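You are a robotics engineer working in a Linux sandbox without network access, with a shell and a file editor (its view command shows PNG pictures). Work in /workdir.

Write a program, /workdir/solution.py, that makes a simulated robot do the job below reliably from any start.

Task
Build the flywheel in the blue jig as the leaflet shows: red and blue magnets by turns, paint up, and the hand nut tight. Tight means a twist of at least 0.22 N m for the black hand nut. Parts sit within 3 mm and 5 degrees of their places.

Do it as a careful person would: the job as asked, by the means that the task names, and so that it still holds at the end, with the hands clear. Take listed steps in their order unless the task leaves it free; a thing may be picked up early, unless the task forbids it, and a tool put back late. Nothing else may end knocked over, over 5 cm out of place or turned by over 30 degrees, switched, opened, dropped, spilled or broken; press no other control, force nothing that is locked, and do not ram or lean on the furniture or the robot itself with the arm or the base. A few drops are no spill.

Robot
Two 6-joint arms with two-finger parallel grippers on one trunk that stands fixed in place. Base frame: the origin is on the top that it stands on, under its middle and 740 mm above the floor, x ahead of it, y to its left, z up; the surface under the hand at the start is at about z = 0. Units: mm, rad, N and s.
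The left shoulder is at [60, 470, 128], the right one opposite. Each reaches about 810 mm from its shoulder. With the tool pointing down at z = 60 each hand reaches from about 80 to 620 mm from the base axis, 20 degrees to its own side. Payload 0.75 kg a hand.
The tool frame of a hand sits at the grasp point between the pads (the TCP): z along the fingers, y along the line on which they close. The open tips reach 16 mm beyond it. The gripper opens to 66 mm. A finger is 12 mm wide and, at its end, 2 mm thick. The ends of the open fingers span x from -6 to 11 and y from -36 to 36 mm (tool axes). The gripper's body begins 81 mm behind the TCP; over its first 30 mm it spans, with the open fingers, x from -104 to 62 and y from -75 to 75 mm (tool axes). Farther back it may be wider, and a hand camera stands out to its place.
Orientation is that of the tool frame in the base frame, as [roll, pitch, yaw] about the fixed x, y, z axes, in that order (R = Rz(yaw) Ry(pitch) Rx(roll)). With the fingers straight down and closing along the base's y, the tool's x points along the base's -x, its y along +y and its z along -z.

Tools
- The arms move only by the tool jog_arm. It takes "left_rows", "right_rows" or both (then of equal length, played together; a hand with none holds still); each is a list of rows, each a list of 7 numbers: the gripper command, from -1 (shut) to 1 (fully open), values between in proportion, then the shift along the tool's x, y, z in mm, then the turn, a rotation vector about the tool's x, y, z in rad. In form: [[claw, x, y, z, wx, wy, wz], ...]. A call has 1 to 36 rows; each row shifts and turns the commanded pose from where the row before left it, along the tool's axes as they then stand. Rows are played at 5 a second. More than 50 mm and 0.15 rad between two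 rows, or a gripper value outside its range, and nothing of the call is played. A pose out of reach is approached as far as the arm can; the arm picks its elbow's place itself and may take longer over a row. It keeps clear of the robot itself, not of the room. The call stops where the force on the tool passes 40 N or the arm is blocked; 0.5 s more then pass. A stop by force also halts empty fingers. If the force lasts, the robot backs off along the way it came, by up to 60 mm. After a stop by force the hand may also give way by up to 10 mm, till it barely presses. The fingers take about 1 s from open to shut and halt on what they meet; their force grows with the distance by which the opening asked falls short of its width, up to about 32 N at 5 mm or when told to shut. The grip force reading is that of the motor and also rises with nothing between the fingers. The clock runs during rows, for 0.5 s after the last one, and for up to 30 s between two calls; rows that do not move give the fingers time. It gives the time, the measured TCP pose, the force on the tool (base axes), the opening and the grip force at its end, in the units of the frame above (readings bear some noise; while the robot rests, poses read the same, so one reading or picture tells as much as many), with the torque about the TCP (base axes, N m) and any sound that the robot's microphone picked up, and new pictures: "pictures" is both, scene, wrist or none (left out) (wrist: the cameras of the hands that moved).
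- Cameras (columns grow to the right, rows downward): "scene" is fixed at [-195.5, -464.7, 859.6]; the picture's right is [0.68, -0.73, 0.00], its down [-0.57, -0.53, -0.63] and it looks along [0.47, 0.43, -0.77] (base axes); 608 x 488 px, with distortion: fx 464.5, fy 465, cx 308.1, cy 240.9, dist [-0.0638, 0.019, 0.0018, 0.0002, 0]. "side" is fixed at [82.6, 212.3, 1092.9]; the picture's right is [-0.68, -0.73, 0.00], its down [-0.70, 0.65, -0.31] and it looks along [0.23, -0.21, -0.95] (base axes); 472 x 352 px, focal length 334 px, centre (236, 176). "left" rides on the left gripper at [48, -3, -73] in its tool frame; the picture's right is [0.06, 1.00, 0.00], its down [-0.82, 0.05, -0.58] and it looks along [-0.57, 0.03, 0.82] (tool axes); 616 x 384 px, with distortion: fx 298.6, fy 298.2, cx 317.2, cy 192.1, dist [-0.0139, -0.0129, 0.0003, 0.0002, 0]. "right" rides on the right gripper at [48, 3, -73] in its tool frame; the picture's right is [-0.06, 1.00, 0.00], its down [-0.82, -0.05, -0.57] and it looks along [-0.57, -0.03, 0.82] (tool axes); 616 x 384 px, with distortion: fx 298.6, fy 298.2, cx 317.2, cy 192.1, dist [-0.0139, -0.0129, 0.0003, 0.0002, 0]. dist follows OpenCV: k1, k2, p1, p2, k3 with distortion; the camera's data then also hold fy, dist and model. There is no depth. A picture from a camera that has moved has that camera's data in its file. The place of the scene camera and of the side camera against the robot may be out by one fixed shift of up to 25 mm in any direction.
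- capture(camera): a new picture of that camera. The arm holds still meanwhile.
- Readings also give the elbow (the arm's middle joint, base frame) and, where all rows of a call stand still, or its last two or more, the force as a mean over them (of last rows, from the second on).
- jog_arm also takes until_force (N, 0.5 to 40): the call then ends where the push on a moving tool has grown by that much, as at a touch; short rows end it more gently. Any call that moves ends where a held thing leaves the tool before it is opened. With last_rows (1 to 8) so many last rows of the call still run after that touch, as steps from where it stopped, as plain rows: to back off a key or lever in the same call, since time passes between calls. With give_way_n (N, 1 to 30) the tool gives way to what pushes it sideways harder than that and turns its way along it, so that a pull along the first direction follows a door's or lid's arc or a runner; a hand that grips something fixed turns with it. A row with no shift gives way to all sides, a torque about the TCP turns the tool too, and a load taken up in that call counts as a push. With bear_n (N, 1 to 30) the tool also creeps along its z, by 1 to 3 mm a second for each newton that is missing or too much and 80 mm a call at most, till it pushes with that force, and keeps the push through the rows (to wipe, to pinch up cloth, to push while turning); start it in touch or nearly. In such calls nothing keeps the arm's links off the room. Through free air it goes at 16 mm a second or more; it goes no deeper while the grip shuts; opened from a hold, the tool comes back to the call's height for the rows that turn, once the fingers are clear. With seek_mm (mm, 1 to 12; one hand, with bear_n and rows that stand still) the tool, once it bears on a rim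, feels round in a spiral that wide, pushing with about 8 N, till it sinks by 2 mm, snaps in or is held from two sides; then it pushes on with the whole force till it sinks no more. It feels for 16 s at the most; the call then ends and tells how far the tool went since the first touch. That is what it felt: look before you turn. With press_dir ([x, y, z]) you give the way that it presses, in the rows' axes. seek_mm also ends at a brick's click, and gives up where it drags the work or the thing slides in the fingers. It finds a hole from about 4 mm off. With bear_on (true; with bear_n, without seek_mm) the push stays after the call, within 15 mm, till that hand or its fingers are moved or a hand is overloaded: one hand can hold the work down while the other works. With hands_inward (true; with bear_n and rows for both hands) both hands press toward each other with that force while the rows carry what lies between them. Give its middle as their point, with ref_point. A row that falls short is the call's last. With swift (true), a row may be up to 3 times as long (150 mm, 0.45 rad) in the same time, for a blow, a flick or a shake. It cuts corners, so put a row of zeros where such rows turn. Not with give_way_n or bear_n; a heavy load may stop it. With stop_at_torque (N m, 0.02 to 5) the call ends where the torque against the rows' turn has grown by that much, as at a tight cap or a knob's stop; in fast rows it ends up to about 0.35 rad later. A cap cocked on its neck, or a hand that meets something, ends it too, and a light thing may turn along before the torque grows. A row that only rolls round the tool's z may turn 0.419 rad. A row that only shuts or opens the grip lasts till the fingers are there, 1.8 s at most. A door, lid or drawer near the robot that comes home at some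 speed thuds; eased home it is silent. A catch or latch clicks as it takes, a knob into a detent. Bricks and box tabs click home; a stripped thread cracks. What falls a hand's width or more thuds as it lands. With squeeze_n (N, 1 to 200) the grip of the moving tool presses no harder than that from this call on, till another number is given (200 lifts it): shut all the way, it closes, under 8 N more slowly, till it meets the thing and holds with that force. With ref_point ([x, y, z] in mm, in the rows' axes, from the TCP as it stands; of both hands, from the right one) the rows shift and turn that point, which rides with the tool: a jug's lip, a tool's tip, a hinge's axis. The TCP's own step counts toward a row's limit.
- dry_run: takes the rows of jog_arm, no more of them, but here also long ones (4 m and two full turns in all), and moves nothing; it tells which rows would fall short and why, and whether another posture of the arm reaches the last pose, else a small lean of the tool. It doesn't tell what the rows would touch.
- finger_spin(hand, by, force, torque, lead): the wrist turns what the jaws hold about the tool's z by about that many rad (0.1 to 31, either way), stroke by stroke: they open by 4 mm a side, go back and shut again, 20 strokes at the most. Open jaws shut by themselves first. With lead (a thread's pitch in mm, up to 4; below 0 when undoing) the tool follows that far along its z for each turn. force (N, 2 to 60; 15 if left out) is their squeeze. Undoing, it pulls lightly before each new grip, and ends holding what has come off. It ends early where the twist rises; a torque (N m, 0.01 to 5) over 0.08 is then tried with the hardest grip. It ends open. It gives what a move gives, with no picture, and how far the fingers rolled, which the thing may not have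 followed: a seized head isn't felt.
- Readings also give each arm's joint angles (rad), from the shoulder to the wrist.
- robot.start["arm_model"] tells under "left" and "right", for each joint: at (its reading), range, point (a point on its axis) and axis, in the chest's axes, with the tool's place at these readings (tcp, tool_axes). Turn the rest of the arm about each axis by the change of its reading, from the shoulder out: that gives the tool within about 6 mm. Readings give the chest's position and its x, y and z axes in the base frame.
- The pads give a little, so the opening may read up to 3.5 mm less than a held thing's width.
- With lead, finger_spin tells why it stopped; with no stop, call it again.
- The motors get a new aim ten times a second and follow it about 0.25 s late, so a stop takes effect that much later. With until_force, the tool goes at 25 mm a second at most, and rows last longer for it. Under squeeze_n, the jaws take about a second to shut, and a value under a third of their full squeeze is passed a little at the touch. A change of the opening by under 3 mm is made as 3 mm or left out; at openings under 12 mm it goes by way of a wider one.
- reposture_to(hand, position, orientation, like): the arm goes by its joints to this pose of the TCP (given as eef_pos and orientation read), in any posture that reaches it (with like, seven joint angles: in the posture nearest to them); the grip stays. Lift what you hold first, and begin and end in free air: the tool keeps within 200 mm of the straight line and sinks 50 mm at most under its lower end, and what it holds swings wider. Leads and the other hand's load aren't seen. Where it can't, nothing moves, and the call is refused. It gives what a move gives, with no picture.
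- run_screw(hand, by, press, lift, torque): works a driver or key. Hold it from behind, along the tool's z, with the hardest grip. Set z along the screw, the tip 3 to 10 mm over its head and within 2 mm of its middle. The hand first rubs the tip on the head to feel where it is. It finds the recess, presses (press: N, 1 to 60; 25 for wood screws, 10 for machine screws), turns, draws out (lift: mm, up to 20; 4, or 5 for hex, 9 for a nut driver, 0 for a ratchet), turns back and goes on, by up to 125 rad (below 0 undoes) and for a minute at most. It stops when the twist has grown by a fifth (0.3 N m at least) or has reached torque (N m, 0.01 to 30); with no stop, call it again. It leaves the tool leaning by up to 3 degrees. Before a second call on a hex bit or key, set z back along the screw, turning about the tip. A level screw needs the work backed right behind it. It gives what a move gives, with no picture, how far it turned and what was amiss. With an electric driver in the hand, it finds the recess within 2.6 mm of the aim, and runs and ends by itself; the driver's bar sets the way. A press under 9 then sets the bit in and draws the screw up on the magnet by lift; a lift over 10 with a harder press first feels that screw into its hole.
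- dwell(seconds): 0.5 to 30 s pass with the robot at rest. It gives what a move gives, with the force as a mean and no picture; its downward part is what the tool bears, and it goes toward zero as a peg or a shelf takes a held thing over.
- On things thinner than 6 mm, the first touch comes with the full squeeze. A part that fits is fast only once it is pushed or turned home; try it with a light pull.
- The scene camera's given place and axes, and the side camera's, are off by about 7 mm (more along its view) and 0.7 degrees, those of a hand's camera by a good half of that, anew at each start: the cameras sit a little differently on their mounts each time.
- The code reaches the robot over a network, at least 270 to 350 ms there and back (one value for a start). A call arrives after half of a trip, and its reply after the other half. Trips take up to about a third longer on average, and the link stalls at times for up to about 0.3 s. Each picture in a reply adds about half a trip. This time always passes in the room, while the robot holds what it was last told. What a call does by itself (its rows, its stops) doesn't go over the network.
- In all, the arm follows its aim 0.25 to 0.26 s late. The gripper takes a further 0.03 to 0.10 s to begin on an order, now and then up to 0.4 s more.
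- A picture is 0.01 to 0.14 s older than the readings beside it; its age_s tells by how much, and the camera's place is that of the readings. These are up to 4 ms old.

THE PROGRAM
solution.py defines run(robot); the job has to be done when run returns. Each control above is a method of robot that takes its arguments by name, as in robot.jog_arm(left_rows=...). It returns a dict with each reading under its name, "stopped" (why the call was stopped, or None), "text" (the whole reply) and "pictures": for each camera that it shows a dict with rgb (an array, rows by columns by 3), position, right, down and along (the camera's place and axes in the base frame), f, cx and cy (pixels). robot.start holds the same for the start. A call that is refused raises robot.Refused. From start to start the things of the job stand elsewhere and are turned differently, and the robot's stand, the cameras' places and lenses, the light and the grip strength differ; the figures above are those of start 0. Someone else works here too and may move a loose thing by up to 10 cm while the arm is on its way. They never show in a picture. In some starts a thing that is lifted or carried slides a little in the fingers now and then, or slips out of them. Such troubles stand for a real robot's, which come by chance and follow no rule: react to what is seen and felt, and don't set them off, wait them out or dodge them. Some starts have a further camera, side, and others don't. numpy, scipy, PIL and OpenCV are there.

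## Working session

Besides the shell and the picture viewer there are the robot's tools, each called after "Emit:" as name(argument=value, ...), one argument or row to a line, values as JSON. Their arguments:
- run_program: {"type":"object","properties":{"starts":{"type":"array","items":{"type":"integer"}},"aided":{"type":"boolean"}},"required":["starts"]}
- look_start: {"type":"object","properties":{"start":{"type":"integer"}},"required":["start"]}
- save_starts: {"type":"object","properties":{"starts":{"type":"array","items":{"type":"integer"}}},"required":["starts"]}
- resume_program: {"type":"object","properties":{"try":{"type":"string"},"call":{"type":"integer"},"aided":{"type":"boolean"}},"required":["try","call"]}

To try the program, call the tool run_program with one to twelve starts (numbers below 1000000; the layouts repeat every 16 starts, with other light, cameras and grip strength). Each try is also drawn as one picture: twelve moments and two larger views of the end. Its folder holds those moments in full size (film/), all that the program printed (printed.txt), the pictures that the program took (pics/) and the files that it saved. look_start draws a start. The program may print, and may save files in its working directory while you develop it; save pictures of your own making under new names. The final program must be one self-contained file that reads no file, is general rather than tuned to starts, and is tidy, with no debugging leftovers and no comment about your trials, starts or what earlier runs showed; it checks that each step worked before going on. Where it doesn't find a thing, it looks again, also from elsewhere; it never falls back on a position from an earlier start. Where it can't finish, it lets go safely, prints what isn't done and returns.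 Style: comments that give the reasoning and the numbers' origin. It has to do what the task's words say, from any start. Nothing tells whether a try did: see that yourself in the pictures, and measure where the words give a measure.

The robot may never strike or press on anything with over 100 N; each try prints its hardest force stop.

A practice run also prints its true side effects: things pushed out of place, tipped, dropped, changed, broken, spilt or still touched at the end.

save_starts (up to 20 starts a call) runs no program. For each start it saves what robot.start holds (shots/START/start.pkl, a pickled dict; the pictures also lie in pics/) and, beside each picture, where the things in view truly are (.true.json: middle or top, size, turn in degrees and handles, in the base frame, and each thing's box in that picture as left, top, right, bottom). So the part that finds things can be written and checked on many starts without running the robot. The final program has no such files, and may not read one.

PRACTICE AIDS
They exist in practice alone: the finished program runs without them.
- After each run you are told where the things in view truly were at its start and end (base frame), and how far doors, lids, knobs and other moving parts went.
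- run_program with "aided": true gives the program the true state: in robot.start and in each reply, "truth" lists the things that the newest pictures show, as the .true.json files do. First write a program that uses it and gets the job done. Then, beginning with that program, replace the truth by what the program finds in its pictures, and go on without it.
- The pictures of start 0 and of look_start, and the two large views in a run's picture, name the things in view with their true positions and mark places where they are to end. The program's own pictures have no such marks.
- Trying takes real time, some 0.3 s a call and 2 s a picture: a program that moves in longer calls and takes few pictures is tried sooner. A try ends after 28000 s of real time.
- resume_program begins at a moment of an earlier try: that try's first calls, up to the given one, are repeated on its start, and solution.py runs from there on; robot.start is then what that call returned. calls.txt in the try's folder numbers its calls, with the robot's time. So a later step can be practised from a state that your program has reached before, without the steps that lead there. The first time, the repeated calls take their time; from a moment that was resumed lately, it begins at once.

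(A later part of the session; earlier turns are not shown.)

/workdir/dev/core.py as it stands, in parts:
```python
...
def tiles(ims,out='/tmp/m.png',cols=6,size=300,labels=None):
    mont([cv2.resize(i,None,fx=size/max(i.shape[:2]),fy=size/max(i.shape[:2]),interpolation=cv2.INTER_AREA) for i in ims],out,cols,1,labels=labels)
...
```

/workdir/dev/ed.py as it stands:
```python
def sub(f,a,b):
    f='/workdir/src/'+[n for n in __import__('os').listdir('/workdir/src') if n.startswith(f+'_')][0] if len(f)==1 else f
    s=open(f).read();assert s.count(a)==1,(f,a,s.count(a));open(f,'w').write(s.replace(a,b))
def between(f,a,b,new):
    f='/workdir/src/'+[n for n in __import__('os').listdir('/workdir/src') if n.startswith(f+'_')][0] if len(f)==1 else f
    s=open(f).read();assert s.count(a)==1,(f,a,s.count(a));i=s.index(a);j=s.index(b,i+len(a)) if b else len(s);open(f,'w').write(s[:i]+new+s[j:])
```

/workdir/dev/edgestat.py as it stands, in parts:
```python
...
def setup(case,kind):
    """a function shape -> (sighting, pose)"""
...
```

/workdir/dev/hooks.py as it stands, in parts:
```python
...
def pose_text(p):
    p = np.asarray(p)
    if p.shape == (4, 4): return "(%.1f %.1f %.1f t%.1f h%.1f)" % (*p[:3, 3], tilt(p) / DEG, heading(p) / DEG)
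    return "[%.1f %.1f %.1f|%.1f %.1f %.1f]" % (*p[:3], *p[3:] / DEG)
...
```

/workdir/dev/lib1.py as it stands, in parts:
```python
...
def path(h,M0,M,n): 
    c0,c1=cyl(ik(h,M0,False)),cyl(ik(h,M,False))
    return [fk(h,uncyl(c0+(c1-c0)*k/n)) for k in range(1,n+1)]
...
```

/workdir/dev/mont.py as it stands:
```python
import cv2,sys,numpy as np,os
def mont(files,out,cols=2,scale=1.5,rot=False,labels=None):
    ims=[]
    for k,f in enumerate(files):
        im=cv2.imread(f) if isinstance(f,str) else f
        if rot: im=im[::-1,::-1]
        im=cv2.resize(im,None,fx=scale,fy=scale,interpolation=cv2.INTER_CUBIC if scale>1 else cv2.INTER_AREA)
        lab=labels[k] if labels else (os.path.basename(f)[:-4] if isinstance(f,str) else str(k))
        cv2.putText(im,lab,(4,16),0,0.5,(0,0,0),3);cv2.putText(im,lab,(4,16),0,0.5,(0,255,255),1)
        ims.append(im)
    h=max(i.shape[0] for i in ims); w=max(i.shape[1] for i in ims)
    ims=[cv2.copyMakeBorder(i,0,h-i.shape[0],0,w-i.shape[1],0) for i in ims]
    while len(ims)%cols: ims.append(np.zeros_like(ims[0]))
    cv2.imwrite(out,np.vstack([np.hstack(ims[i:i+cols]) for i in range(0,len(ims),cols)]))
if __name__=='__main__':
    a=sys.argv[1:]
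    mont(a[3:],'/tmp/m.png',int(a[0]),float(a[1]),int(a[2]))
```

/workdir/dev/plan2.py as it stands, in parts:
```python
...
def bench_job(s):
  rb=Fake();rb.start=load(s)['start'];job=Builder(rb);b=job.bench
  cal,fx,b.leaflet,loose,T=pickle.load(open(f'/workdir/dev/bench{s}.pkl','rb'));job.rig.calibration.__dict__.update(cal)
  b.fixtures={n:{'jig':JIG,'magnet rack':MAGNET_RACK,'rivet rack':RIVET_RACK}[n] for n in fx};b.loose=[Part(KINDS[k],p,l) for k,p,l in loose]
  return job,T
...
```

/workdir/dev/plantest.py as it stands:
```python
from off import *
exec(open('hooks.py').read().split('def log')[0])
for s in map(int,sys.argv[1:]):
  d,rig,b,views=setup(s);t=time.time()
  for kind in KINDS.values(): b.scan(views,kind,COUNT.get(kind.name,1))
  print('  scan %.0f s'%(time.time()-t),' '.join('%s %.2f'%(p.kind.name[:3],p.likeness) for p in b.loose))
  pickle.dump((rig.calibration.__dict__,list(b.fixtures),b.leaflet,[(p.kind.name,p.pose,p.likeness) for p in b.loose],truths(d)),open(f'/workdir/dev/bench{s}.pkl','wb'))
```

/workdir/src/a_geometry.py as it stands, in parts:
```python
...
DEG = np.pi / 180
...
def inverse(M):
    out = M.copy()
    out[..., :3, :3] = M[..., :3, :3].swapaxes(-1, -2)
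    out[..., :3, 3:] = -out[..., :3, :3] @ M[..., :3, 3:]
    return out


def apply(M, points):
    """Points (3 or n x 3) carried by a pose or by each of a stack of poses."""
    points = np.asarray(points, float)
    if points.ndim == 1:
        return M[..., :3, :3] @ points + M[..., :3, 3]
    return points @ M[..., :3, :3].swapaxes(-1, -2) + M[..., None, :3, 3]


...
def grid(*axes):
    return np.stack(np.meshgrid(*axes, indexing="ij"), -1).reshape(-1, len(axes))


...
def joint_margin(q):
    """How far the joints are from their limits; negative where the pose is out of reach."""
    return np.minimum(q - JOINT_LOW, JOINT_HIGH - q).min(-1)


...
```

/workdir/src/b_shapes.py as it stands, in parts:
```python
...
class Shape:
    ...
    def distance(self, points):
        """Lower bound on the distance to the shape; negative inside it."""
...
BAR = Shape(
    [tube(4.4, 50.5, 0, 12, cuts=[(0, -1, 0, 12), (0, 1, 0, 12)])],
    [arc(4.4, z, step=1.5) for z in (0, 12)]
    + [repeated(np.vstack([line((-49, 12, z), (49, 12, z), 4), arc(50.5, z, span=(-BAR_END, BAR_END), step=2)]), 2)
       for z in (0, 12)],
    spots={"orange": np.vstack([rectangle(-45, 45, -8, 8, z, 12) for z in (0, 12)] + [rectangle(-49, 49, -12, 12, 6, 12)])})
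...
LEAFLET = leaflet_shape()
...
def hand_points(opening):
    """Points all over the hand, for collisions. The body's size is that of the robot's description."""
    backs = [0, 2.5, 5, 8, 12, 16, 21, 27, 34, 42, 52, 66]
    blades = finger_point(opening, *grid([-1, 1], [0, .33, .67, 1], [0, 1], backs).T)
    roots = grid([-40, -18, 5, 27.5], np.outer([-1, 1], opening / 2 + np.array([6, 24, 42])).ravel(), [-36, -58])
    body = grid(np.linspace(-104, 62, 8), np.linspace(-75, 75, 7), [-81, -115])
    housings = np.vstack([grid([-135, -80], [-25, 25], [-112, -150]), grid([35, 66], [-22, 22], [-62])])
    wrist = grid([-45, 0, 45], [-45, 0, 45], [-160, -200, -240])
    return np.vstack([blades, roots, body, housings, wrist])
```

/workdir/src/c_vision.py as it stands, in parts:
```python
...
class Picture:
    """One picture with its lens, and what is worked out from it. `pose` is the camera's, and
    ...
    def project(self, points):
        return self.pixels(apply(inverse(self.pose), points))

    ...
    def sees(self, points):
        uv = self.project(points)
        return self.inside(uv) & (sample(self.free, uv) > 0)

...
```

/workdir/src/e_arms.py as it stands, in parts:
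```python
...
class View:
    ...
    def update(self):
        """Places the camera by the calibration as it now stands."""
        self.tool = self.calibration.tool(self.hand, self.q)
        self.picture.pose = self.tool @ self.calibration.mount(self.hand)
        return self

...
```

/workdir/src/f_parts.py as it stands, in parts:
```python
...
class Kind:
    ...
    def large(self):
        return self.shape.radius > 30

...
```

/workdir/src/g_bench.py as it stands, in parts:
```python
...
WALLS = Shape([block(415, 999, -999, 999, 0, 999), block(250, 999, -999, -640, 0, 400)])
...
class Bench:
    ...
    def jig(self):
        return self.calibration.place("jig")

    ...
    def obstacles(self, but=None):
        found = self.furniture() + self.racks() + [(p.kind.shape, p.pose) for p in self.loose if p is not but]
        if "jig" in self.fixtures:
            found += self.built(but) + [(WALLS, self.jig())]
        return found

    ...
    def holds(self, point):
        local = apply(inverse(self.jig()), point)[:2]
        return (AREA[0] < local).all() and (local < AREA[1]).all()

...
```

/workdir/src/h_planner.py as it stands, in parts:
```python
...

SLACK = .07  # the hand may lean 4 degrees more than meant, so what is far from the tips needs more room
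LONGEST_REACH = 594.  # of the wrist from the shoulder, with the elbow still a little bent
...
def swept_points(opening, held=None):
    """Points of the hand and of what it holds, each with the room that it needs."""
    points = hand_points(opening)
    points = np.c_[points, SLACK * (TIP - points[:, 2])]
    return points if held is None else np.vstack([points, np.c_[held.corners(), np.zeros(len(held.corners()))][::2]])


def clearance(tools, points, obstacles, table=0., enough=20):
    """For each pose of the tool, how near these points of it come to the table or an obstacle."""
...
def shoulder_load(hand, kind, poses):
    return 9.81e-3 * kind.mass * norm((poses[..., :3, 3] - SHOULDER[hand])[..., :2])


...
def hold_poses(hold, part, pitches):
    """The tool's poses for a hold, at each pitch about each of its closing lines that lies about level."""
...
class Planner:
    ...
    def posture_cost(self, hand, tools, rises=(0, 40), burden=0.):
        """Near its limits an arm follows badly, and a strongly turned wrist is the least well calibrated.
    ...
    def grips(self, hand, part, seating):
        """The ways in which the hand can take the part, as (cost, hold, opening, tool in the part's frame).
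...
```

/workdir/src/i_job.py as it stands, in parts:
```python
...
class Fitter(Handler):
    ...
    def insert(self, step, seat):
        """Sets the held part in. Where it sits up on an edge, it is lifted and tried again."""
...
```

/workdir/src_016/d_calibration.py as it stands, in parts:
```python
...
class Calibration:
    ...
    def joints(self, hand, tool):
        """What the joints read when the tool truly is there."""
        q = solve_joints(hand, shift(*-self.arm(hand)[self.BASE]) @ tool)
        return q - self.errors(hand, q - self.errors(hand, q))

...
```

```bash
cd /workdir/dev; export OMP_NUM_THREADS=1; python3 - <<E
from ed import *
sub('f','return self.shape.radius > 30','return bool(self.shape.radius > 30)')
E
cat core.py; (python3 plantest.py 0 1 2 3 4 5 6 7 > /tmp/pt0.txt 2>&1 &) ; python3 plantest.py 8 9 10 11 12 13 14 15 > /tmp/pt1.txt 2>&1; sleep 10; cat /tmp/pt0.txt /tmp/pt1.txt
```

```text
import glob,sys,pickle,time
sys.path.insert(0,'/workdir/dev')
DEV_LIMITS={}
def log(*a,**k): pass
def snap(*a,**k): pass
for _f in sorted(glob.glob('/workdir/src/[a-z]_*.py')): exec(compile(''.join('\n' if l.rstrip().endswith('#FINAL') else l for l in open(_f)),_f,'exec'))
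from mont import mont
np.set_printoptions(precision=2,suppress=True,linewidth=190)
RUNS={s:glob.glob(f'/workdir/runs/00[67]_start{s}/log.pkl')[0] for s in range(16)}
def load(run):
    d=pickle.load(open(RUNS[run] if isinstance(run,int) else glob.glob(f'/workdir/runs/{run}*/log.pkl')[0],'rb'))
    return d if isinstance(d,dict) else dict(log=d)
def overlay(items,scale=3,crop=True,pad=10,gamma=1):
    """items: (sighting, pose[, colour])"""
    pic=items[0][0].picture;im=cv2.resize((255*(pic.rgb[...,::-1]/255.)**gamma).astype(np.uint8),None,fx=scale,fy=scale,interpolation=cv2.INTER_CUBIC);U=[]
    for it in items:
        s,pose=it[:2];uv=s.drawn(pose,s.edges(pose))[0];U.append((uv+.5)*scale-.5)
        for u,ok in zip(U[-1],s.usable(uv)):
            if abs(u).max()<1e4 and ok: cv2.circle(im,(int(round(u[0])),int(round(u[1]))),1,it[2] if len(it)>2 else (0,0,255),-1)
    if crop and sum(map(len,U)):
        U=np.vstack(U);x0,y0=np.maximum(U.min(0)-pad*scale,0).astype(int);x1,y1=np.maximum(U.max(0)+pad*scale,0).astype(int)
        if im[y0:y1,x0:x1].size: im=im[y0:y1,x0:x1]
    return np.ascontiguousarray(im[::-1,::-1])
def tiles(ims,out='/tmp/m.png',cols=6,size=300,labels=None):
    mont([cv2.resize(i,None,fx=size/max(i.shape[:2]),fy=size/max(i.shape[:2]),interpolation=cv2.INTER_AREA) for i in ims],out,cols,1,labels=labels)
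def reading(r,hand):
    M=np.eye(4);M[:3,:3]=Rotation.from_euler('xyz',r[hand+'_orientation']).as_matrix();M[:3,3]=r[hand+'_eef_pos'];return M
def prepared(s):
    d=pickle.load(open(f'/tmp/prep{s}.pkl','rb'))
    for v in d['views']: v['p']=p=Picture(v['data']);p.pose=v['cam'];p.free=v['free']
    return d
0 jig from scene 0.88 [330.31  -5.01] -0.6657229594474179
   18 fits [array([  10.2, -190. ]), array([  25.6, -334.8]), array([224.5,   0.6])]
  scan 24 s cup 0.59 cag 0.57 bar 0.73 red 0.77 red 0.69 red 0.64 red 0.56 blu 0.73 blu 0.72 blu 0.70 blu 0.55 hub 0.70 nut 0.55 lin 0.66 riv 0.72 riv 0.70 riv 0.61 riv 0.60 riv 0.58 riv 0.57
1 jig from scene 0.85 [ 267.33 -143.57] 0.2573996915213965
   14 fits [array([  10. , -189.6]), array([  24.6, -334.6]), array([220.7, -64. ])]
  scan 22 s cup 0.58 cag 0.49 bar 0.65 red 0.69 red 0.65 red 0.64 red 0.59 blu 0.67 blu 0.66 blu 0.64 blu 0.26 hub 0.68 nut 0.51 lin 0.71 riv 0.66 riv 0.62 riv 0.62 riv 0.62 riv 0.57 riv 0.56
2 jig from scene 0.75 [ 302.55 -178.16] -0.35084906730534376
   21 fits [array([  10. , -189.2]), array([  25.2, -333.8]), array([222.5,  -1.1])]
  scan 26 s cup 0.52 cag 0.51 bar 0.53 red 0.66 red 0.65 red 0.63 red 0.53 blu 0.69 blu 0.69 blu 0.52 blu 0.47 hub 0.65 nut 0.46 lin 0.70 riv 0.63 riv 0.61 riv 0.56 riv 0.55 riv 0.53 riv 0.51
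3 jig from scene 0.88 [224.67  33.07] 0.5427483323538514
   16 fits [array([  10.5, -190. ]), array([  26.1, -335. ]), array([223. ,  22.2])]
  scan 21 s cup 0.59 cag 0.50 bar 0.59 red 0.66 red 0.65 red 0.64 red 0.60 blu 0.67 blu 0.65 blu 0.65 blu 0.34 hub 0.66 nut 0.43 lin 0.76 riv 0.70 riv 0.58 riv 0.55 riv 0.53 riv 0.49 riv 0.48
4 jig from scene 0.86 [298.8  14.3] 0.42364865367752214
   20 fits [array([  10. , -190.1]), array([  25.4, -335. ]), array([214.1, -13.5])]
  scan 24 s cup 0.57 cag 0.54 bar 0.75 red 0.66 red 0.59 red 0.53 red 0.48 blu 0.69 blu 0.68 blu 0.65 blu 0.62 hub 0.68 nut 0.47 lin 0.72 riv 0.66 riv 0.55 riv 0.50 riv 0.49 riv 0.44 riv 0.42
5 jig from scene 0.84 [276.71  21.41] -0.8190263477968248
   19 fits [array([  10. , -190.4]), array([  25.6, -335.4]), array([211.2, -10.4])]
  scan 26 s cup 0.56 cag 0.48 bar 0.69 red 0.70 red 0.70 red 0.66 red 0.61 blu 0.73 blu 0.71 blu 0.59 blu 0.56 hub 0.72 nut 0.46 lin 0.73 riv 0.73 riv 0.68 riv 0.63 riv 0.62 riv 0.56 riv 0.55
6 jig from scene 0.84 [ 322.28 -192.8 ] 0.6396886477813598
   18 fits [array([   9.6, -189.1]), array([  25. , -334.1]), array([194.6, -19.2])]
  scan 25 s cup 0.55 cag 0.38 bar 0.58 red 0.72 red 0.65 red 0.64 red 0.37 blu 0.68 blu 0.65 blu 0.55 blu 0.53 hub 0.65 nut 0.50 lin 0.65 riv 0.63 riv 0.61 riv 0.60 riv 0.55 riv 0.55 riv 0.52
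7 jig from scene 0.85 [243.    61.28] 0.8199246957535787
   10 fits [array([  10.8, -189.9]), array([  25.9, -335. ]), array([227.8,  10.9])]
  scan 21 s cup 0.55 cag 0.56 bar 0.64 red 0.69 red 0.62 red 0.62 red 0.59 blu 0.68 blu 0.65 blu 0.35 blu 0.27 hub 0.60 nut 0.45 lin 0.67 riv 0.67 riv 0.64 riv 0.61 riv 0.61 riv 0.59 riv 0.55
8 jig from scene 0.83 [301.2   11.79] 0.7400264617009238
   21 fits [array([  10.2, -190.1]), array([  25.3, -335.3]), array([224.6,   1. ])]
  scan 25 s cup 0.51 cag 0.53 bar 0.71 red 0.70 red 0.62 red 0.60 red 0.51 blu 0.66 blu 0.66 blu 0.64 blu 0.64 hub 0.72 nut 0.42 lin 0.75 riv 0.64 riv 0.60 riv 0.59 riv 0.57 riv 0.56 riv 0.53
9 jig from scene 0.92 [321.98 -68.72] 0.20752905658491386
   13 fits [array([  10.1, -189.6]), array([230.6,  -5.1])]
  scan 22 s cup 0.35 cag 0.55 bar 0.59 red 0.70 red 0.69 red 0.69 red 0.60 blu 0.75 blu 0.66 blu 0.66 blu 0.64 hub 0.60 nut 0.54 lin 0.69 riv 0.67 riv 0.66 riv 0.60 riv 0.58 riv 0.57 riv 0.57
10 jig from scene 0.85 [ 300.25 -100.29] 0.5840277048079341
   19 fits [array([   9.5, -190.1]), array([  24.8, -335.5]), array([227.7,  56.3])]
  scan 24 s cup 0.47 cag 0.34 bar 0.62 red 0.70 red 0.68 red 0.64 red 0.55 blu 0.76 blu 0.73 blu 0.70 blu 0.62 hub 0.72 nut 0.55 lin 0.65 riv 0.73 riv 0.70 riv 0.66 riv 0.59 riv 0.57 riv 0.54
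11 jig from scene 0.70 [333.99 -93.7 ] 0.15643440101422454
   20 fits [array([   9.7, -190.1]), array([  24.5, -335.2]), array([223.8,   0.4])]
  scan 25 s cup 0.56 cag 0.51 bar 0.65 red 0.68 red 0.65 red 0.65 red 0.65 blu 0.74 blu 0.68 blu 0.54 blu 0.50 hub 0.67 nut 0.47 lin 0.73 riv 0.66 riv 0.63 riv 0.58 riv 0.57 riv 0.56 riv 0.56
12 jig from scene 0.86 [335.64 -71.87] -0.08523571890180102
   21 fits [array([  10. , -189.6]), array([  25.3, -334.2]), array([213.6,  70.1])]
  scan 24 s cup 0.57 cag 0.45 bar 0.60 red 0.65 red 0.64 red 0.60 red 0.57 blu 0.73 blu 0.69 blu 0.69 blu 0.67 hub 0.60 nut 0.48 lin 0.64 riv 0.69 riv 0.65 riv 0.59 riv 0.58 riv 0.58 riv 0.50
13 jig from scene 0.72 [305.65 -45.21] -0.8551504935498545
   20 fits [array([   9.6, -190. ]), array([  24.6, -335.2]), array([233.1,   4.8])]
  scan 23 s cup 0.68 cag 0.62 bar 0.73 red 0.72 red 0.69 red 0.68 red 0.64 blu 0.71 blu 0.66 blu 0.57 blu 0.31 hub 0.60 nut 0.56 lin 0.75 riv 0.77 riv 0.71 riv 0.62 riv 0.61 riv 0.60 riv 0.58
14 jig from scene 0.91 [329.03 -56.58] 0.5304180959058411
   18 fits [array([  10.1, -189.8]), array([  25.5, -334.3]), array([200.1, -27.3])]
  scan 22 s cup 0.53 cag 0.59 bar 0.59 red 0.70 red 0.67 red 0.64 red 0.60 blu 0.74 blu 0.65 blu 0.64 blu 0.60 hub 0.71 nut 0.49 lin 0.69 riv 0.69 riv 0.67 riv 0.65 riv 0.64 riv 0.57 riv 0.47
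15 jig from scene 0.86 [259.74  76.15] 0.31783020154663166
   12 fits [array([  10. , -189.6]), array([  25.2, -333.9]), array([206.5,   7.6])]
  scan 19 s cup 0.53 cag 0.52 bar 0.58 red 0.72 red 0.71 red 0.56 red 0.51 blu 0.72 blu 0.66 blu 0.59 blu 0.50 hub 0.65 nut 0.40 lin 0.82 riv 0.77 riv 0.70 riv 0.68 riv 0.66 riv 0.56 riv 0.51
```

```bash
cd /workdir/dev; export OMP_NUM_THREADS=1; (python3 plan2.py 0 1 2 3 4 5 6 7 > /tmp/pt0.txt 2>&1 &) ; time python3 plan2.py 8 9 10 11 12 13 14 15 > /tmp/pt1.txt 2>&1; sleep 20; cat /tmp/pt0.txt /tmp/pt1.txt
```

```text
0 (322.6 6.1 0.0 t0.0 h-0.1)
  red magnet 0.56 (120.1 -25.4 -0.0 t0.0 h172.8) left cost 2.7 lean 0 42.7 STAGE level 48 
  blue magnet 0.55 (184.5 -240.7 -0.0 t0.0 h-100.8) right cost 1.4 lean 0 16.2 STAGE level 48 
1 (275.1 -145.0 0.0 t0.0 h-0.7)
  cage 0.49 (287.9 207.4 -0.0 t0.0 h33.8) left cost 1.9 lean 0 12 STAGE level 48 
2 (312.3 -191.4 0.0 t0.0 h-0.2)
  rivet 0.51 (290.5 135.7 -0.0 t0.0 h0.0) left cost 1.0 lean 0 21 STAGE level 48 
  cage 0.51 (236.3 175.0 -0.0 t0.0 h39.4) left cost 1.9 lean 0 12 STAGE level 48 
3 (213.4 9.7 0.0 t0.0 h0.0)
  NO PLAN rivet 0.48 (493.6 246.6 -0.0 t0.0 h0.0)
  blue magnet 0.34 (109.9 -185.6 -0.0 t0.0 h0.0) right cost 1.7 lean 0 16.2  level 290 
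4 (322.5 11.7 0.0 t0.0 h0.4)
  NO PLAN rivet 0.42 (549.8 65.8 -0.0 t0.0 h0.0)
  blue magnet 0.62 (466.1 -233.5 -0.0 t0.0 h-100.8) right cost 2.0 lean 0 16.2 STAGE level 48 
  nut 0.47 (551.5 -279.3 -0.0 t0.0 h30.0) right cost 0.9 lean 10 44.5 STAGE level 78 
5 (277.1 9.2 0.0 t0.0 h-0.6)
  rivet 0.63 (30.7 -94.6 -0.0 t0.0 h0.0) right cost 2.5 lean 20 21 STAGE level 37 
  rivet 0.56 (491.8 62.8 -0.0 t0.0 h0.0) left cost 4.4 lean 20 21 STAGE level 44 
6 (330.0 -195.7 0.0 t0.0 h-0.7)
  cage 0.38 (249.5 172.4 -0.0 t0.0 h28.1) left cost 1.9 lean 0 12 STAGE level 48 
7 (272.7 58.1 0.0 t0.0 h-0.4)
  red magnet 0.59 (369.7 -105.2 5.0 t0.0 h-28.8) right cost 1.8 lean 0 16.2 STAGE level 48 
  blue magnet 0.27 (208.4 -214.4 -0.0 t0.0 h-72.0) right cost 2.8 lean 0 16.2 STAGE level 48 
  nut 0.45 (518.4 -198.1 -0.0 t0.0 h45.0) right cost 3.0 lean 20 44.5 STAGE level 80 
8 (320.3 10.8 0.0 t0.0 h-0.1)
  blue magnet 0.64 (444.5 -255.3 -0.0 t0.0 h72.0) right cost 1.7 lean 0 16.2 STAGE level 48 
9 (332.3 -103.2 0.0 t0.0 h-1.7)
  cup 0.35 (375.3 339.1 -0.5 t0.0 h60.0) left cost 0.6 lean 0 13.3 STAGE level 47 
10 (323.0 -89.3 0.0 t0.0 h0.2)
  rivet 0.57 (660.3 -289.5 -0.0 t0.0 h0.0) right cost 4.2 lean 30 21 STAGE level 79 
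11 (323.4 -90.9 0.0 t0.0 h-0.1)
12 (325.9 -92.5 0.0 t0.0 h-0.4)
  cup 0.57 (269.8 133.5 -0.5 t0.0 h45.0) left cost 2.3 lean 0 13.3 STAGE level 47 
13 (320.1 -40.6 0.0 t0.0 h0.1)
  cup 0.68 (406.5 137.1 -0.5 t0.0 h5.0) left cost 1.3 lean 0 13.3 STAGE level 47 
14 (322.9 -43.9 0.0 t0.0 h-0.3)
  nut 0.49 (660.5 -377.7 -0.0 t0.0 h0.0) right cost 4.5 lean 30 44.5 STAGE level 197 
15 (266.8 59.5 0.0 t0.0 h0.7)
  NO PLAN bar 0.58 (601.1 -248.4 -0.0 t0.0 h98.7)
  nut 0.40 (497.4 -252.9 -0.0 t0.0 h45.0) right cost 0.6 lean 0 44.5 STAGE level 48 
real	0m24.435s
user	0m24.138s
sys	0m0.095s
```

```bash
cd /workdir/dev; export OMP_NUM_THREADS=1; cat > /tmp/d1.py <<E
import sys;sys.path.insert(0,'/workdir/dev')
from plan2 import *
job,T=bench_job(15);b=job.bench;P=job.planner
part=[p for p in b.loose if p.kind.name=='bar'][0]
print(pose_text(b.leaflet),pose_text(inverse(b.jig())@part.pose),[t for t in T if 'bar' in t['name']])
for hold in part.kind.holds:
  tools=hold_poses(hold,part,np.arange(-40,41,10)*DEG)
  print(P.posture_cost('right',tools,burden=.46))
  q=job.rig.calibration.joints('right',tools);print(joint_margin(q))
  for sh,pose in b.obstacles(part):
    c=clearance(tools,swept_points(34),[(sh,pose)],table=-30)
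    if c.min()<5: print(sh is WALLS,sh is LEAFLET,c)
E
python3 /tmp/d1.py; ls /workdir/runs/00[67]_start15
```

```text
(473.1 69.7 2.9 t0.5 h-3.6) (330.4 -312.1 -0.0 t0.0 h98.0) []
[0.74 0.55 0.5  0.63 1.8   inf  inf  inf  inf  inf  inf  inf  inf 1.3  0.58 0.47 0.52 0.7 ]
[ 0.26  0.27  0.27  0.24  0.19  0.04 -0.09 -0.09 -0.09 -0.09 -0.09 -0.09  0.1   0.2   0.25  0.27  0.27  0.25]
False True [ 33.    28.47   0.18 -26.33 -51.51 -61.23 -69.02 -72.04 -64.75 -57.04 -50.46 -42.84  -7.77  18.66  33.    33.    33.    33.  ]
True False [-15.97 -14.39 -12.33  -9.75  -6.87  -3.73  -0.41   2.82   5.31   0.09  -3.14  -6.9  -10.52 -13.76 -16.55 -18.82 -20.35 -21.19]
[0.75 0.53 0.44 0.49 0.76  inf  inf  inf  inf  inf  inf  inf  inf 0.7  0.46 0.41 0.49 0.7 ]
[ 0.25  0.28  0.28  0.27  0.22  0.14 -0.09 -0.09 -0.09 -0.09 -0.09 -0.09  0.17  0.23  0.27  0.28  0.28  0.25]
False True [ 33.    33.    19.72  -6.79 -31.97 -57.28 -64.76 -67.77 -58.72 -52.78 -46.2  -27.85  11.76  33.    33.    33.    33.    33.  ]
True False [-18.75 -17.17 -15.11 -12.53  -9.65  -6.51  -3.19   0.04   2.53  -2.69  -5.92  -9.68 -13.3  -16.54 -19.33 -21.6  -23.13 -23.97]
[0.76 0.6  0.6  0.86  inf  inf  inf  inf  inf  inf  inf  inf  inf  inf 0.77 0.56 0.56 0.72]
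[ 0.25  0.27  0.26  0.22  0.13 -0.09 -0.09 -0.09 -0.09 -0.09 -0.09 -0.09 -0.09  0.16  0.23  0.26  0.26  0.25]
False True [ 33.     8.93 -19.36 -45.87 -60.72 -64.77 -68.53 -76.3  -69.01 -59.04 -49.58 -44.12 -27.31   4.45  17.58  33.    33.    33.  ]
True False [-13.19 -11.61  -9.55  -6.97  -4.09  -0.94   2.37   5.6    8.09   2.87  -0.36  -4.12  -7.74 -10.97 -13.76 -16.04 -17.57 -18.41]
calls.txt
film
film.png
log.pkl
out.txt
pics
printed.txt
solution.py
```

```bash
cd /workdir/dev; export OMP_NUM_THREADS=1; cat > /tmp/d1.py <<E
import sys;sys.path.insert(0,'/workdir/dev')
from plan2 import *
d,rig,b,views=setup(15)
pt=np.array([601,-248,6.])
ims=[]
for v in views:
    v.update()
    if v.picture.sees(pt[None])[0]:
        im=v.picture.rgb[...,::-1].copy()
        for y in range(-700,300,20):
            u=v.picture.project(apply(b.jig(),np.array([[415,y,0.]])))[0]
            if abs(u).max()<2000: cv2.circle(im,tuple(u.round().astype(int)),2,(0,0,255),-1)
        ims.append(im[::-1,::-1])
im=d['start']['pictures']['scene'];p=Picture(im);im=im['rgb'][...,::-1].copy()
for y in range(-700,600,20):
    u=p.project(apply(b.jig(),np.array([[415,y,0.]])))[0];cv2.circle(im,tuple(u.round().astype(int)),1,(0,0,255),-1)
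ims.append(im)
tiles(ims[-4:],cols=2,size=700)
E
python3 /tmp/d1.py
```

```text
15 jig from scene 0.86 [259.74  76.15] 0.31783020154663166
   12 fits [array([  10. , -189.6]), array([  25.2, -333.9]), array([206.5,   7.6])]
```

View /tmp/m.png

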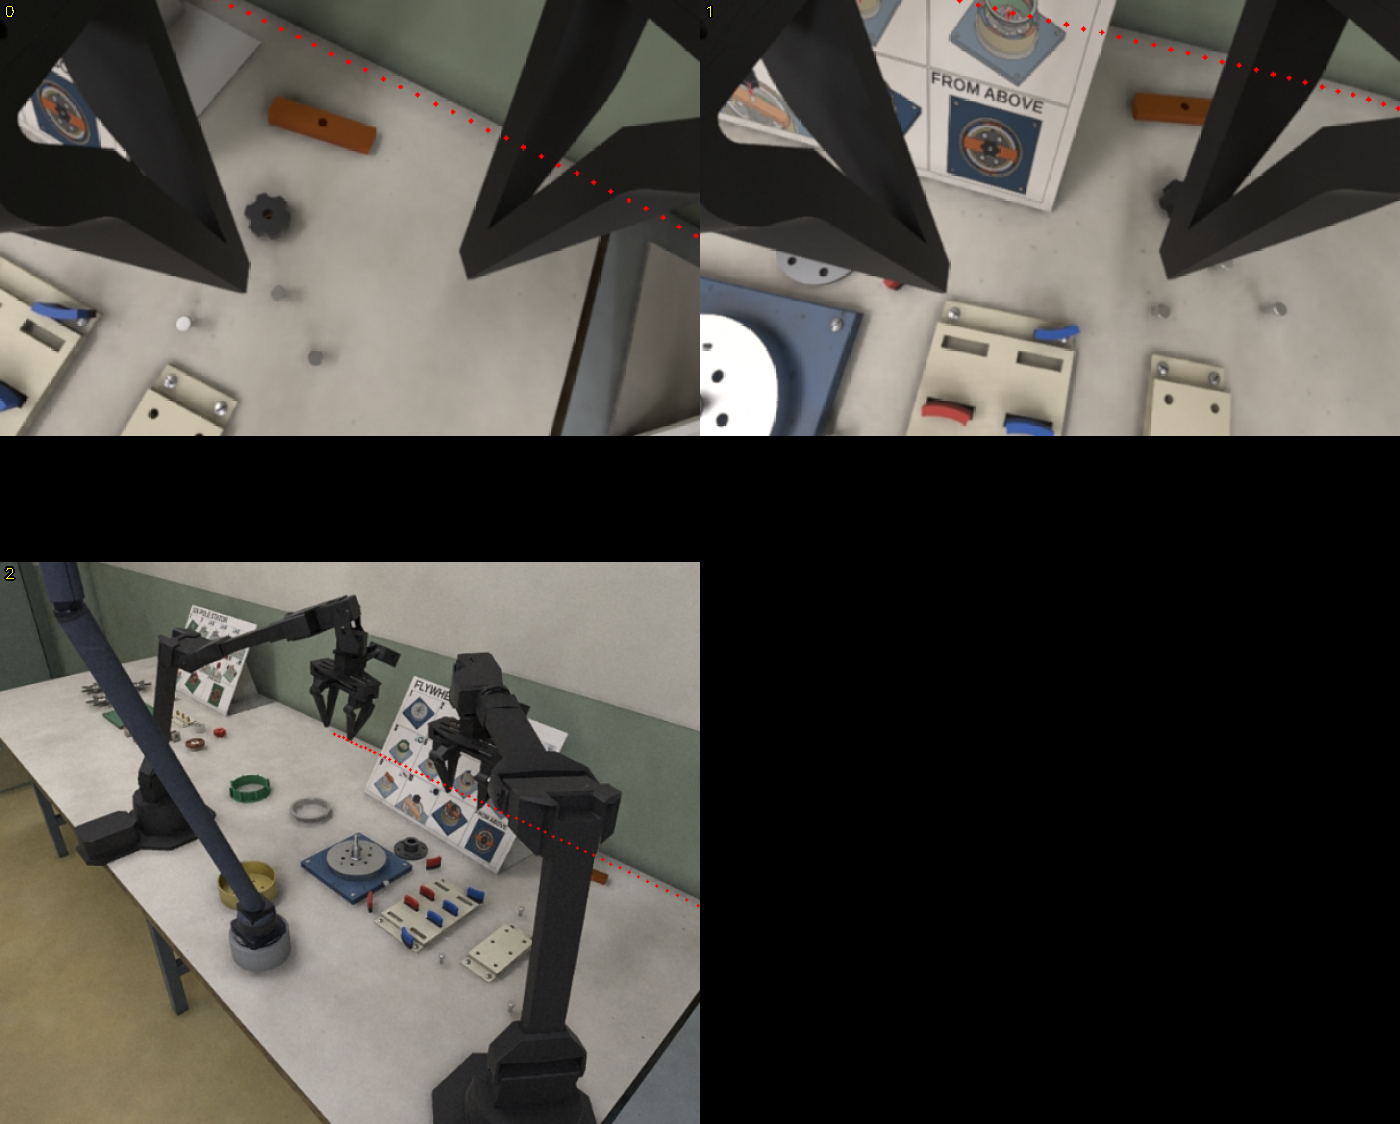

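```bash
cd /workdir/dev; export OMP_NUM_THREADS=1; ls /workdir/runs/014_start8 /workdir/runs/014_start8/film | head -40; python3 - <<E
import cv2,glob
for f in sorted(glob.glob('/workdir/runs/014_start8/film/*'))[:3]: print(f,cv2.imread(f) is not None and cv2.imread(f).shape)
E
```

```text
/workdir/runs/014_start8:
calls.txt
ck
film
film.png
out.txt
pics
printed.txt
replies.pkl
snaps
solution.py

/workdir/runs/014_start8/film:
00_0s.png
01_33s.png
02_67s.png
03_98s.png
04_124s.png
05_186s.png
06_245s.png
07_306s.png
08_385s.png
09_481s.png
10_632s.png
11_757s.png
/workdir/runs/014_start8/film/00_0s.png (400, 640, 3)
/workdir/runs/014_start8/film/01_33s.png (400, 640, 3)
/workdir/runs/014_start8/film/02_67s.png (400, 640, 3)
```

View /workdir/runs/014_start8/film.png

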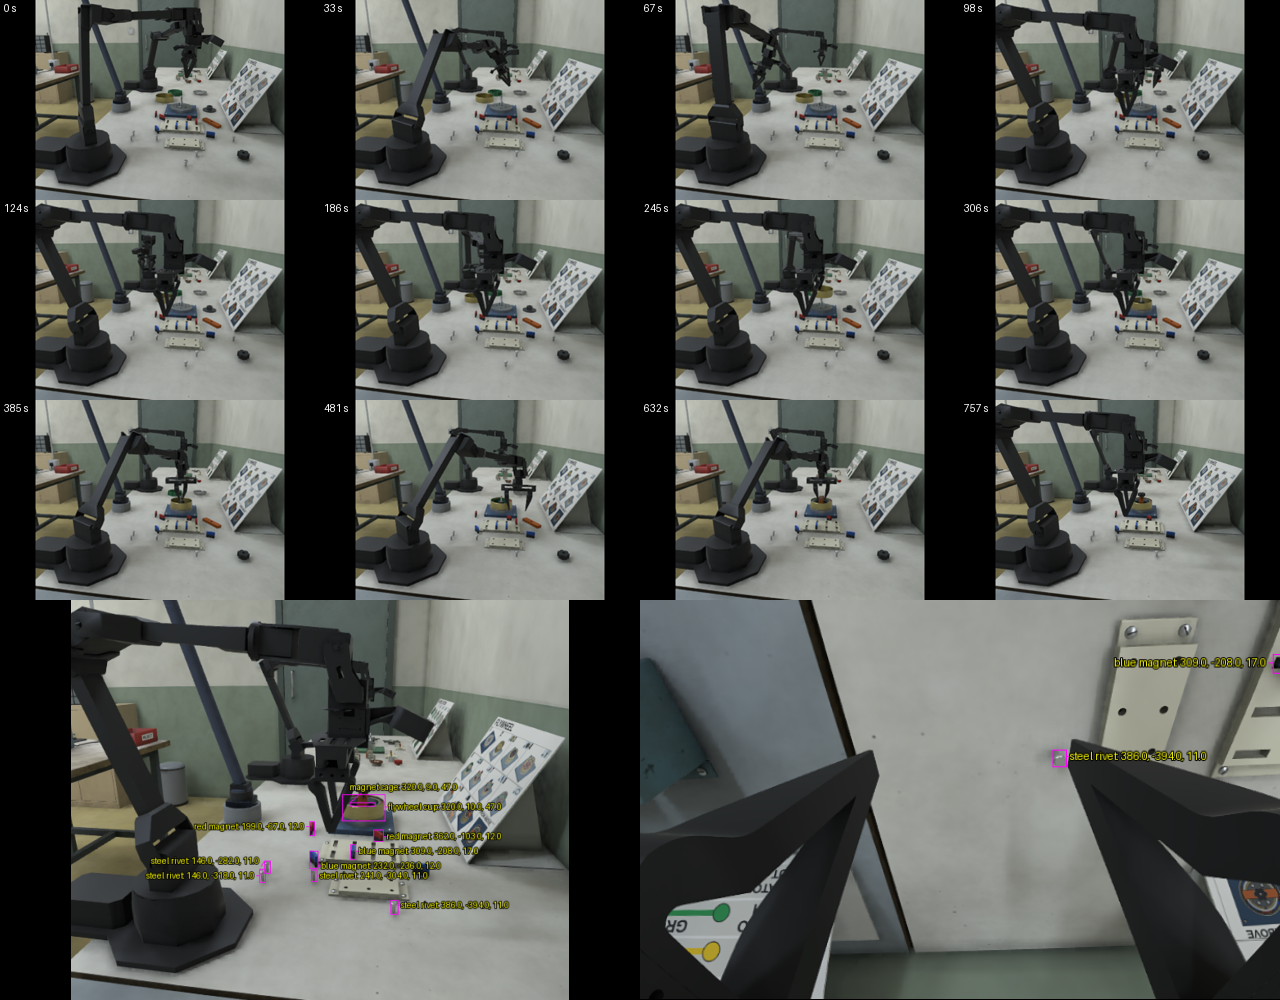

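```bash
cd /workdir/dev; python3 - <<E
import cv2,glob,numpy as np
F=sorted(glob.glob('/workdir/runs/014_start8/film/*'))
ims=[cv2.resize((255*(cv2.imread(F[i])[40:260,240:480]/255.)**.55).astype(np.uint8),None,fx=3,fy=3,interpolation=cv2.INTER_CUBIC) for i in (8,9,10,11)]
cv2.imwrite('/tmp/m.png',np.vstack([np.hstack(ims[:2]),np.hstack(ims[2:])]))
E
```

```text
(no output)
```

View /tmp/m.png

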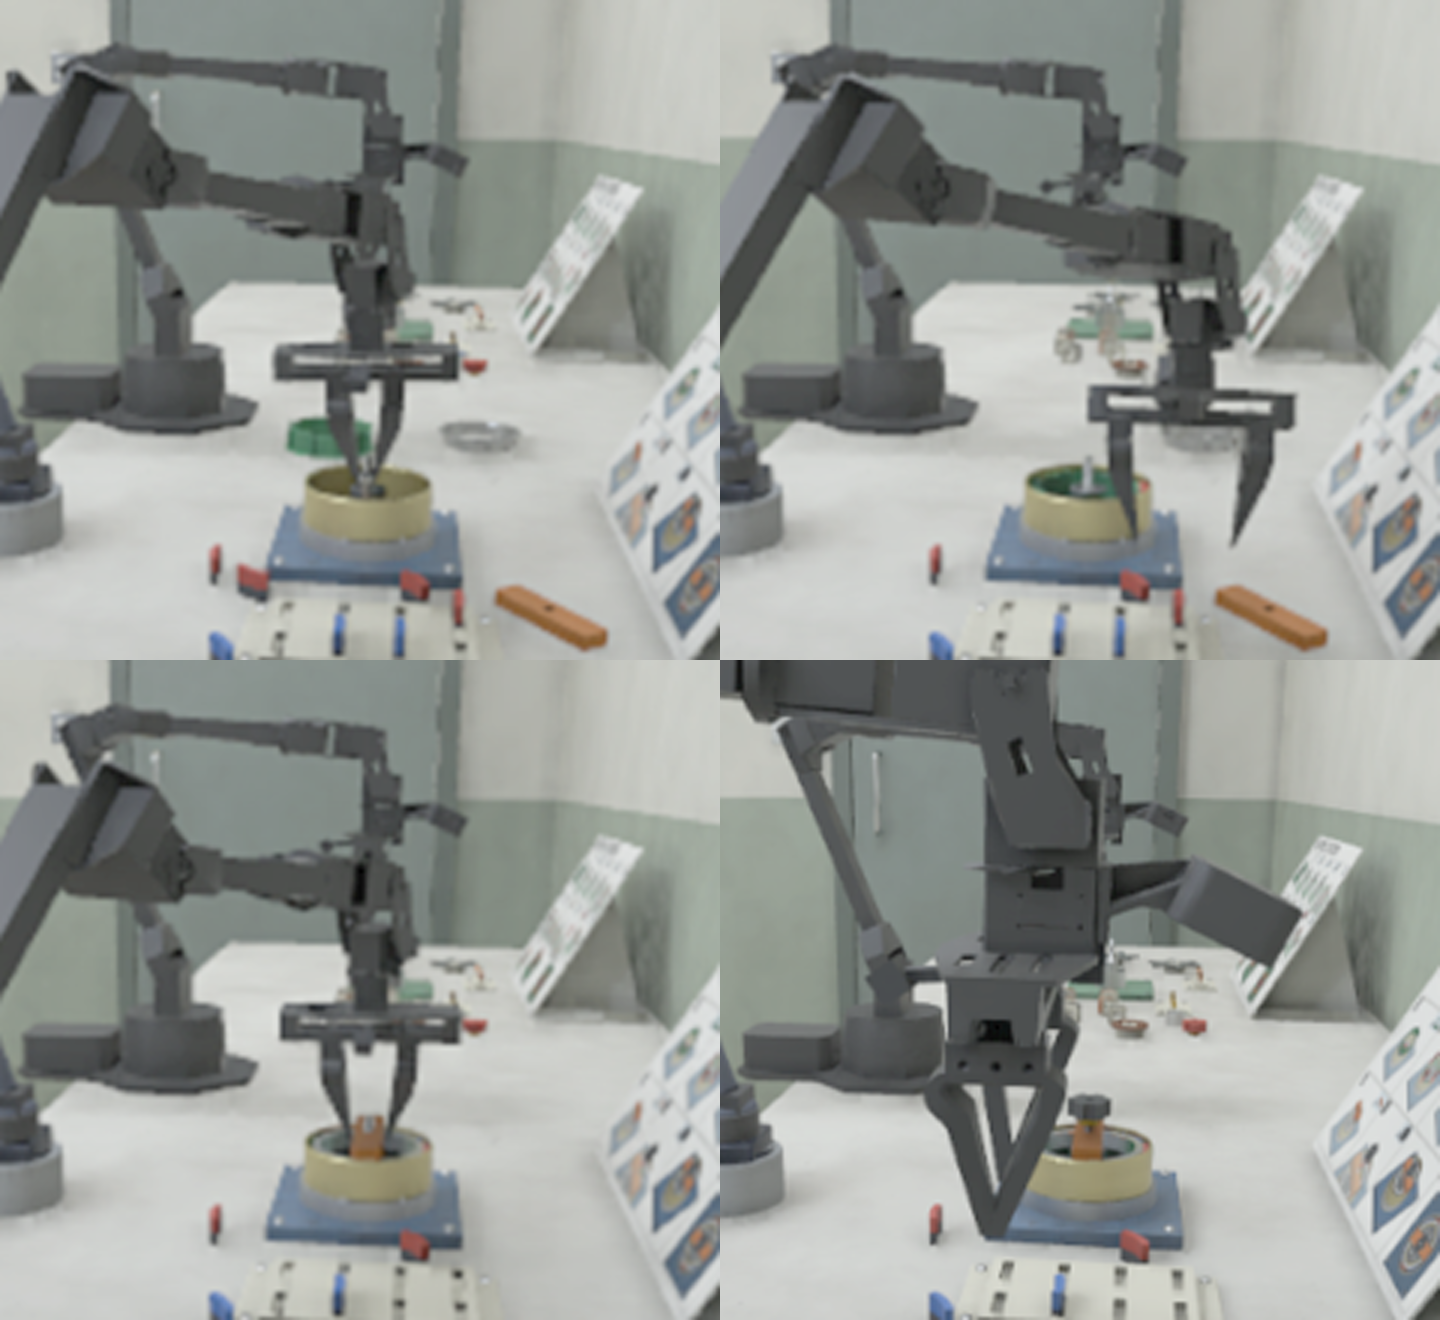

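```bash
cd /workdir/dev; export OMP_NUM_THREADS=1; python3 - <<E
from ed import *
sub('b','''    """Points all over the hand, for collisions. The body's size is that of the robot's description."""''','''    """Points all over the hand, for collisions. The body is a cross of the fingers' rail and
    the cameras' brackets, which spans what the robot's description says."""''')
sub('b','''    body = grid(np.linspace(-104, 62, 8), np.linspace(-75, 75, 7), [-81, -115])
''','''    rail, brackets = grid([-24, 0, 24], range(-75, 76, 25), [-81, -115]), grid([-104, -78, -50, 45, 62], [-30, 0, 30], [-81, -115])
''')
sub('b','roots, body, housings','roots, rail, brackets, housings')
sub('h','SLACK = .07  # the hand may lean 4 degrees','SLACK = .055  # the hand may lean 3 degrees')
E
python3 plan2.py 15 3 14 5 10
```

```text
15 (266.8 59.5 0.0 t0.0 h0.7)
  NO PLAN bar 0.58 (601.1 -248.4 -0.0 t0.0 h98.7)
  nut 0.40 (497.4 -252.9 -0.0 t0.0 h45.0) right cost 0.9 lean 0 44.5 STAGE level 102 
3 (213.4 9.7 0.0 t0.0 h0.0)
  NO PLAN rivet 0.48 (493.6 246.6 -0.0 t0.0 h0.0)
14 (322.9 -43.9 0.0 t0.0 h-0.3)
  nut 0.49 (660.5 -377.7 -0.0 t0.0 h0.0) right cost 1.8 lean 20 44.5 STAGE level 92 
5 (277.1 9.2 0.0 t0.0 h-0.6)
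  rivet 0.63 (30.7 -94.6 -0.0 t0.0 h0.0) right cost 2.5 lean 20 21 STAGE level 68 
  rivet 0.56 (491.8 62.8 -0.0 t0.0 h0.0) left cost 4.3 lean 20 16.0 STAGE level 44 
10 (323.0 -89.3 0.0 t0.0 h0.2)
  rivet 0.57 (660.3 -289.5 -0.0 t0.0 h0.0) right cost 4.2 lean 30 21 STAGE level 57 
```

```bash
cd /workdir/dev; export OMP_NUM_THREADS=1; cat > /tmp/d1.py <<E
import sys;sys.path.insert(0,'/workdir/dev')
from plan2 import *
job,T=bench_job(15);b=job.bench;P=job.planner
part=[p for p in b.loose if p.kind.name=='bar'][0]
for hold in part.kind.holds:
  tools=hold_poses(hold,part,np.arange(-40,41,10)*DEG)
  print(P.posture_cost('right',tools,burden=.46))
  for sh,pose in b.obstacles(part):
    c=clearance(tools,swept_points(34),[(sh,pose)],table=-30)
    if c.min()<5: print(sh is WALLS,sh is LEAFLET,c)
pts=swept_points(34);w=apply(tools[3],pts[:,:3]);d=WALLS.distance(apply(inverse(b.jig()),w))-pts[:,3];print(pts[np.argsort(d)[:5]],np.sort(d)[:5])
print(P.grips('right',part,False))
E
python3 /tmp/d1.py | cut -c1-200 | head -30
```

```text
[0.74 0.55 0.5  0.63 1.8   inf  inf  inf  inf  inf  inf  inf  inf 1.3  0.58 0.47 0.52 0.7 ]
False True [ 33.    30.37   2.08 -24.43 -49.04 -58.76 -66.55 -69.57 -62.28 -53.23 -46.64 -39.02  -3.96  30.2   33.    33.    33.    33.  ]
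True False [ -9.98  -7.87  -5.42  -2.6    0.36   3.42   6.5    8.84  10.79  10.05   7.94   5.5    2.37  -0.69  -3.65  -6.42  -8.77 -10.72]
[0.75 0.53 0.44 0.49 0.76  inf  inf  inf  inf  inf  inf  inf  inf 0.7  0.46 0.41 0.49 0.7 ]
False True [ 33.    33.    21.61  -4.89 -29.51 -54.81 -62.29 -65.31 -56.25 -48.96 -42.38 -24.03  15.58  33.    33.    33.    33.    33.  ]
True False [-12.76 -10.65  -8.2   -5.38  -2.42   0.64   3.72   6.06   8.01   7.27   5.16   2.72  -0.41  -3.47  -6.43  -9.2  -11.55 -13.5 ]
[0.76 0.6  0.6  0.86  inf  inf  inf  inf  inf  inf  inf  inf  inf  inf 0.77 0.56 0.56 0.72]
False True [ 33.    10.83 -17.46 -43.97 -58.82 -62.87 -66.06 -73.83 -66.54 -55.22 -45.76 -40.3  -23.49  10.66  24.13  33.    33.    33.  ]
True False [-7.2  -5.09 -2.64  0.18  3.14  6.2   9.28 11.63 13.57 12.83 10.72  8.28  5.16  2.09 -0.87 -3.64 -5.99 -7.94]
[[  24.    -75.   -115.      7.13]
 [  24.    -75.    -81.      5.26]
 [   0.    -75.   -115.      7.13]
 [   0.    -75.    -81.      5.26]
 [ -24.    -75.   -115.      7.13]] [0.18 2.87 3.47 6.16 6.75]
[]
```

```bash
cd /workdir/dev; export OMP_NUM_THREADS=1; cat > /tmp/d1.py <<E
import sys;sys.path.insert(0,'/workdir/dev')
from plan2 import *
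job,T=bench_job(15);b=job.bench;P=job.planner
part=[p for p in b.loose if p.kind.name=='bar'][0]
hold=part.kind.holds[2]
tools=hold_poses(hold,part,np.arange(-40,41,10)*DEG)
print(shoulder_load('right',part.kind,part.pose),P.posture_cost('right',tools,burden=shoulder_load('right',part.kind,part.pose)))
print(clearance(tools,swept_points(34),b.obstacles(part),table=-3))
print(clearance(tools,swept_points(34),[(BAR,part.pose)],table=-3))
print(len(P.grips('right',part,False)))
for p in b.loose: print(p.kind.name,pose_text(p.pose))
E
python3 /tmp/d1.py | cut -c1-200 | head -30
```

```text
0.4588544764296643 [0.76 0.6  0.6  0.86  inf  inf  inf  inf  inf  inf  inf  inf  inf  inf 0.77 0.56 0.56 0.72]
[ -7.2   -5.09 -17.46 -43.97 -58.82 -62.87 -66.06 -73.83 -66.54 -55.22 -45.76 -40.3  -23.49   2.09  -0.87  -3.64  -5.99  -7.94]
[4.88 4.88 4.88 4.88 4.88 4.88 4.88 4.88 4.88 4.88 4.88 4.88 4.88 4.88 4.88 4.88 4.88 4.88]
0
cup (62.7 143.4 -0.5 t0.0 h65.0)
cage (278.1 466.2 -0.0 t0.0 h11.2)
bar (601.1 -248.4 -0.0 t0.0 h98.7)
red magnet (260.3 -101.3 5.0 t0.0 h0.0)
red magnet (301.8 -101.6 5.0 t0.0 h0.0)
red magnet (383.6 -42.6 -0.0 t0.0 h-115.2)
red magnet (208.7 -44.5 -0.0 t0.0 h144.0)
blue magnet (259.9 -159.1 5.0 t0.0 h0.0)
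blue magnet (301.4 -157.7 5.0 t0.0 h0.0)
blue magnet (362.3 -162.5 5.0 t0.0 h-158.4)
blue magnet (191.5 -154.3 -0.0 t0.0 h158.4)
hub (395.0 30.7 -0.0 t0.0 h114.9)
nut (497.4 -252.9 -0.0 t0.0 h45.0)
liner (325.4 289.3 -0.0 t0.0 h0.0)
rivet (419.3 -338.7 -0.0 t0.0 h0.0)
rivet (264.3 -28.3 -0.0 t0.0 h0.0)
rivet (397.1 -241.4 -0.0 t0.0 h0.0)
rivet (447.2 -291.1 -0.0 t0.0 h0.0)
rivet (201.9 -224.4 -0.0 t0.0 h0.0)
rivet (207.8 -356.3 -0.0 t0.0 h0.0)
```

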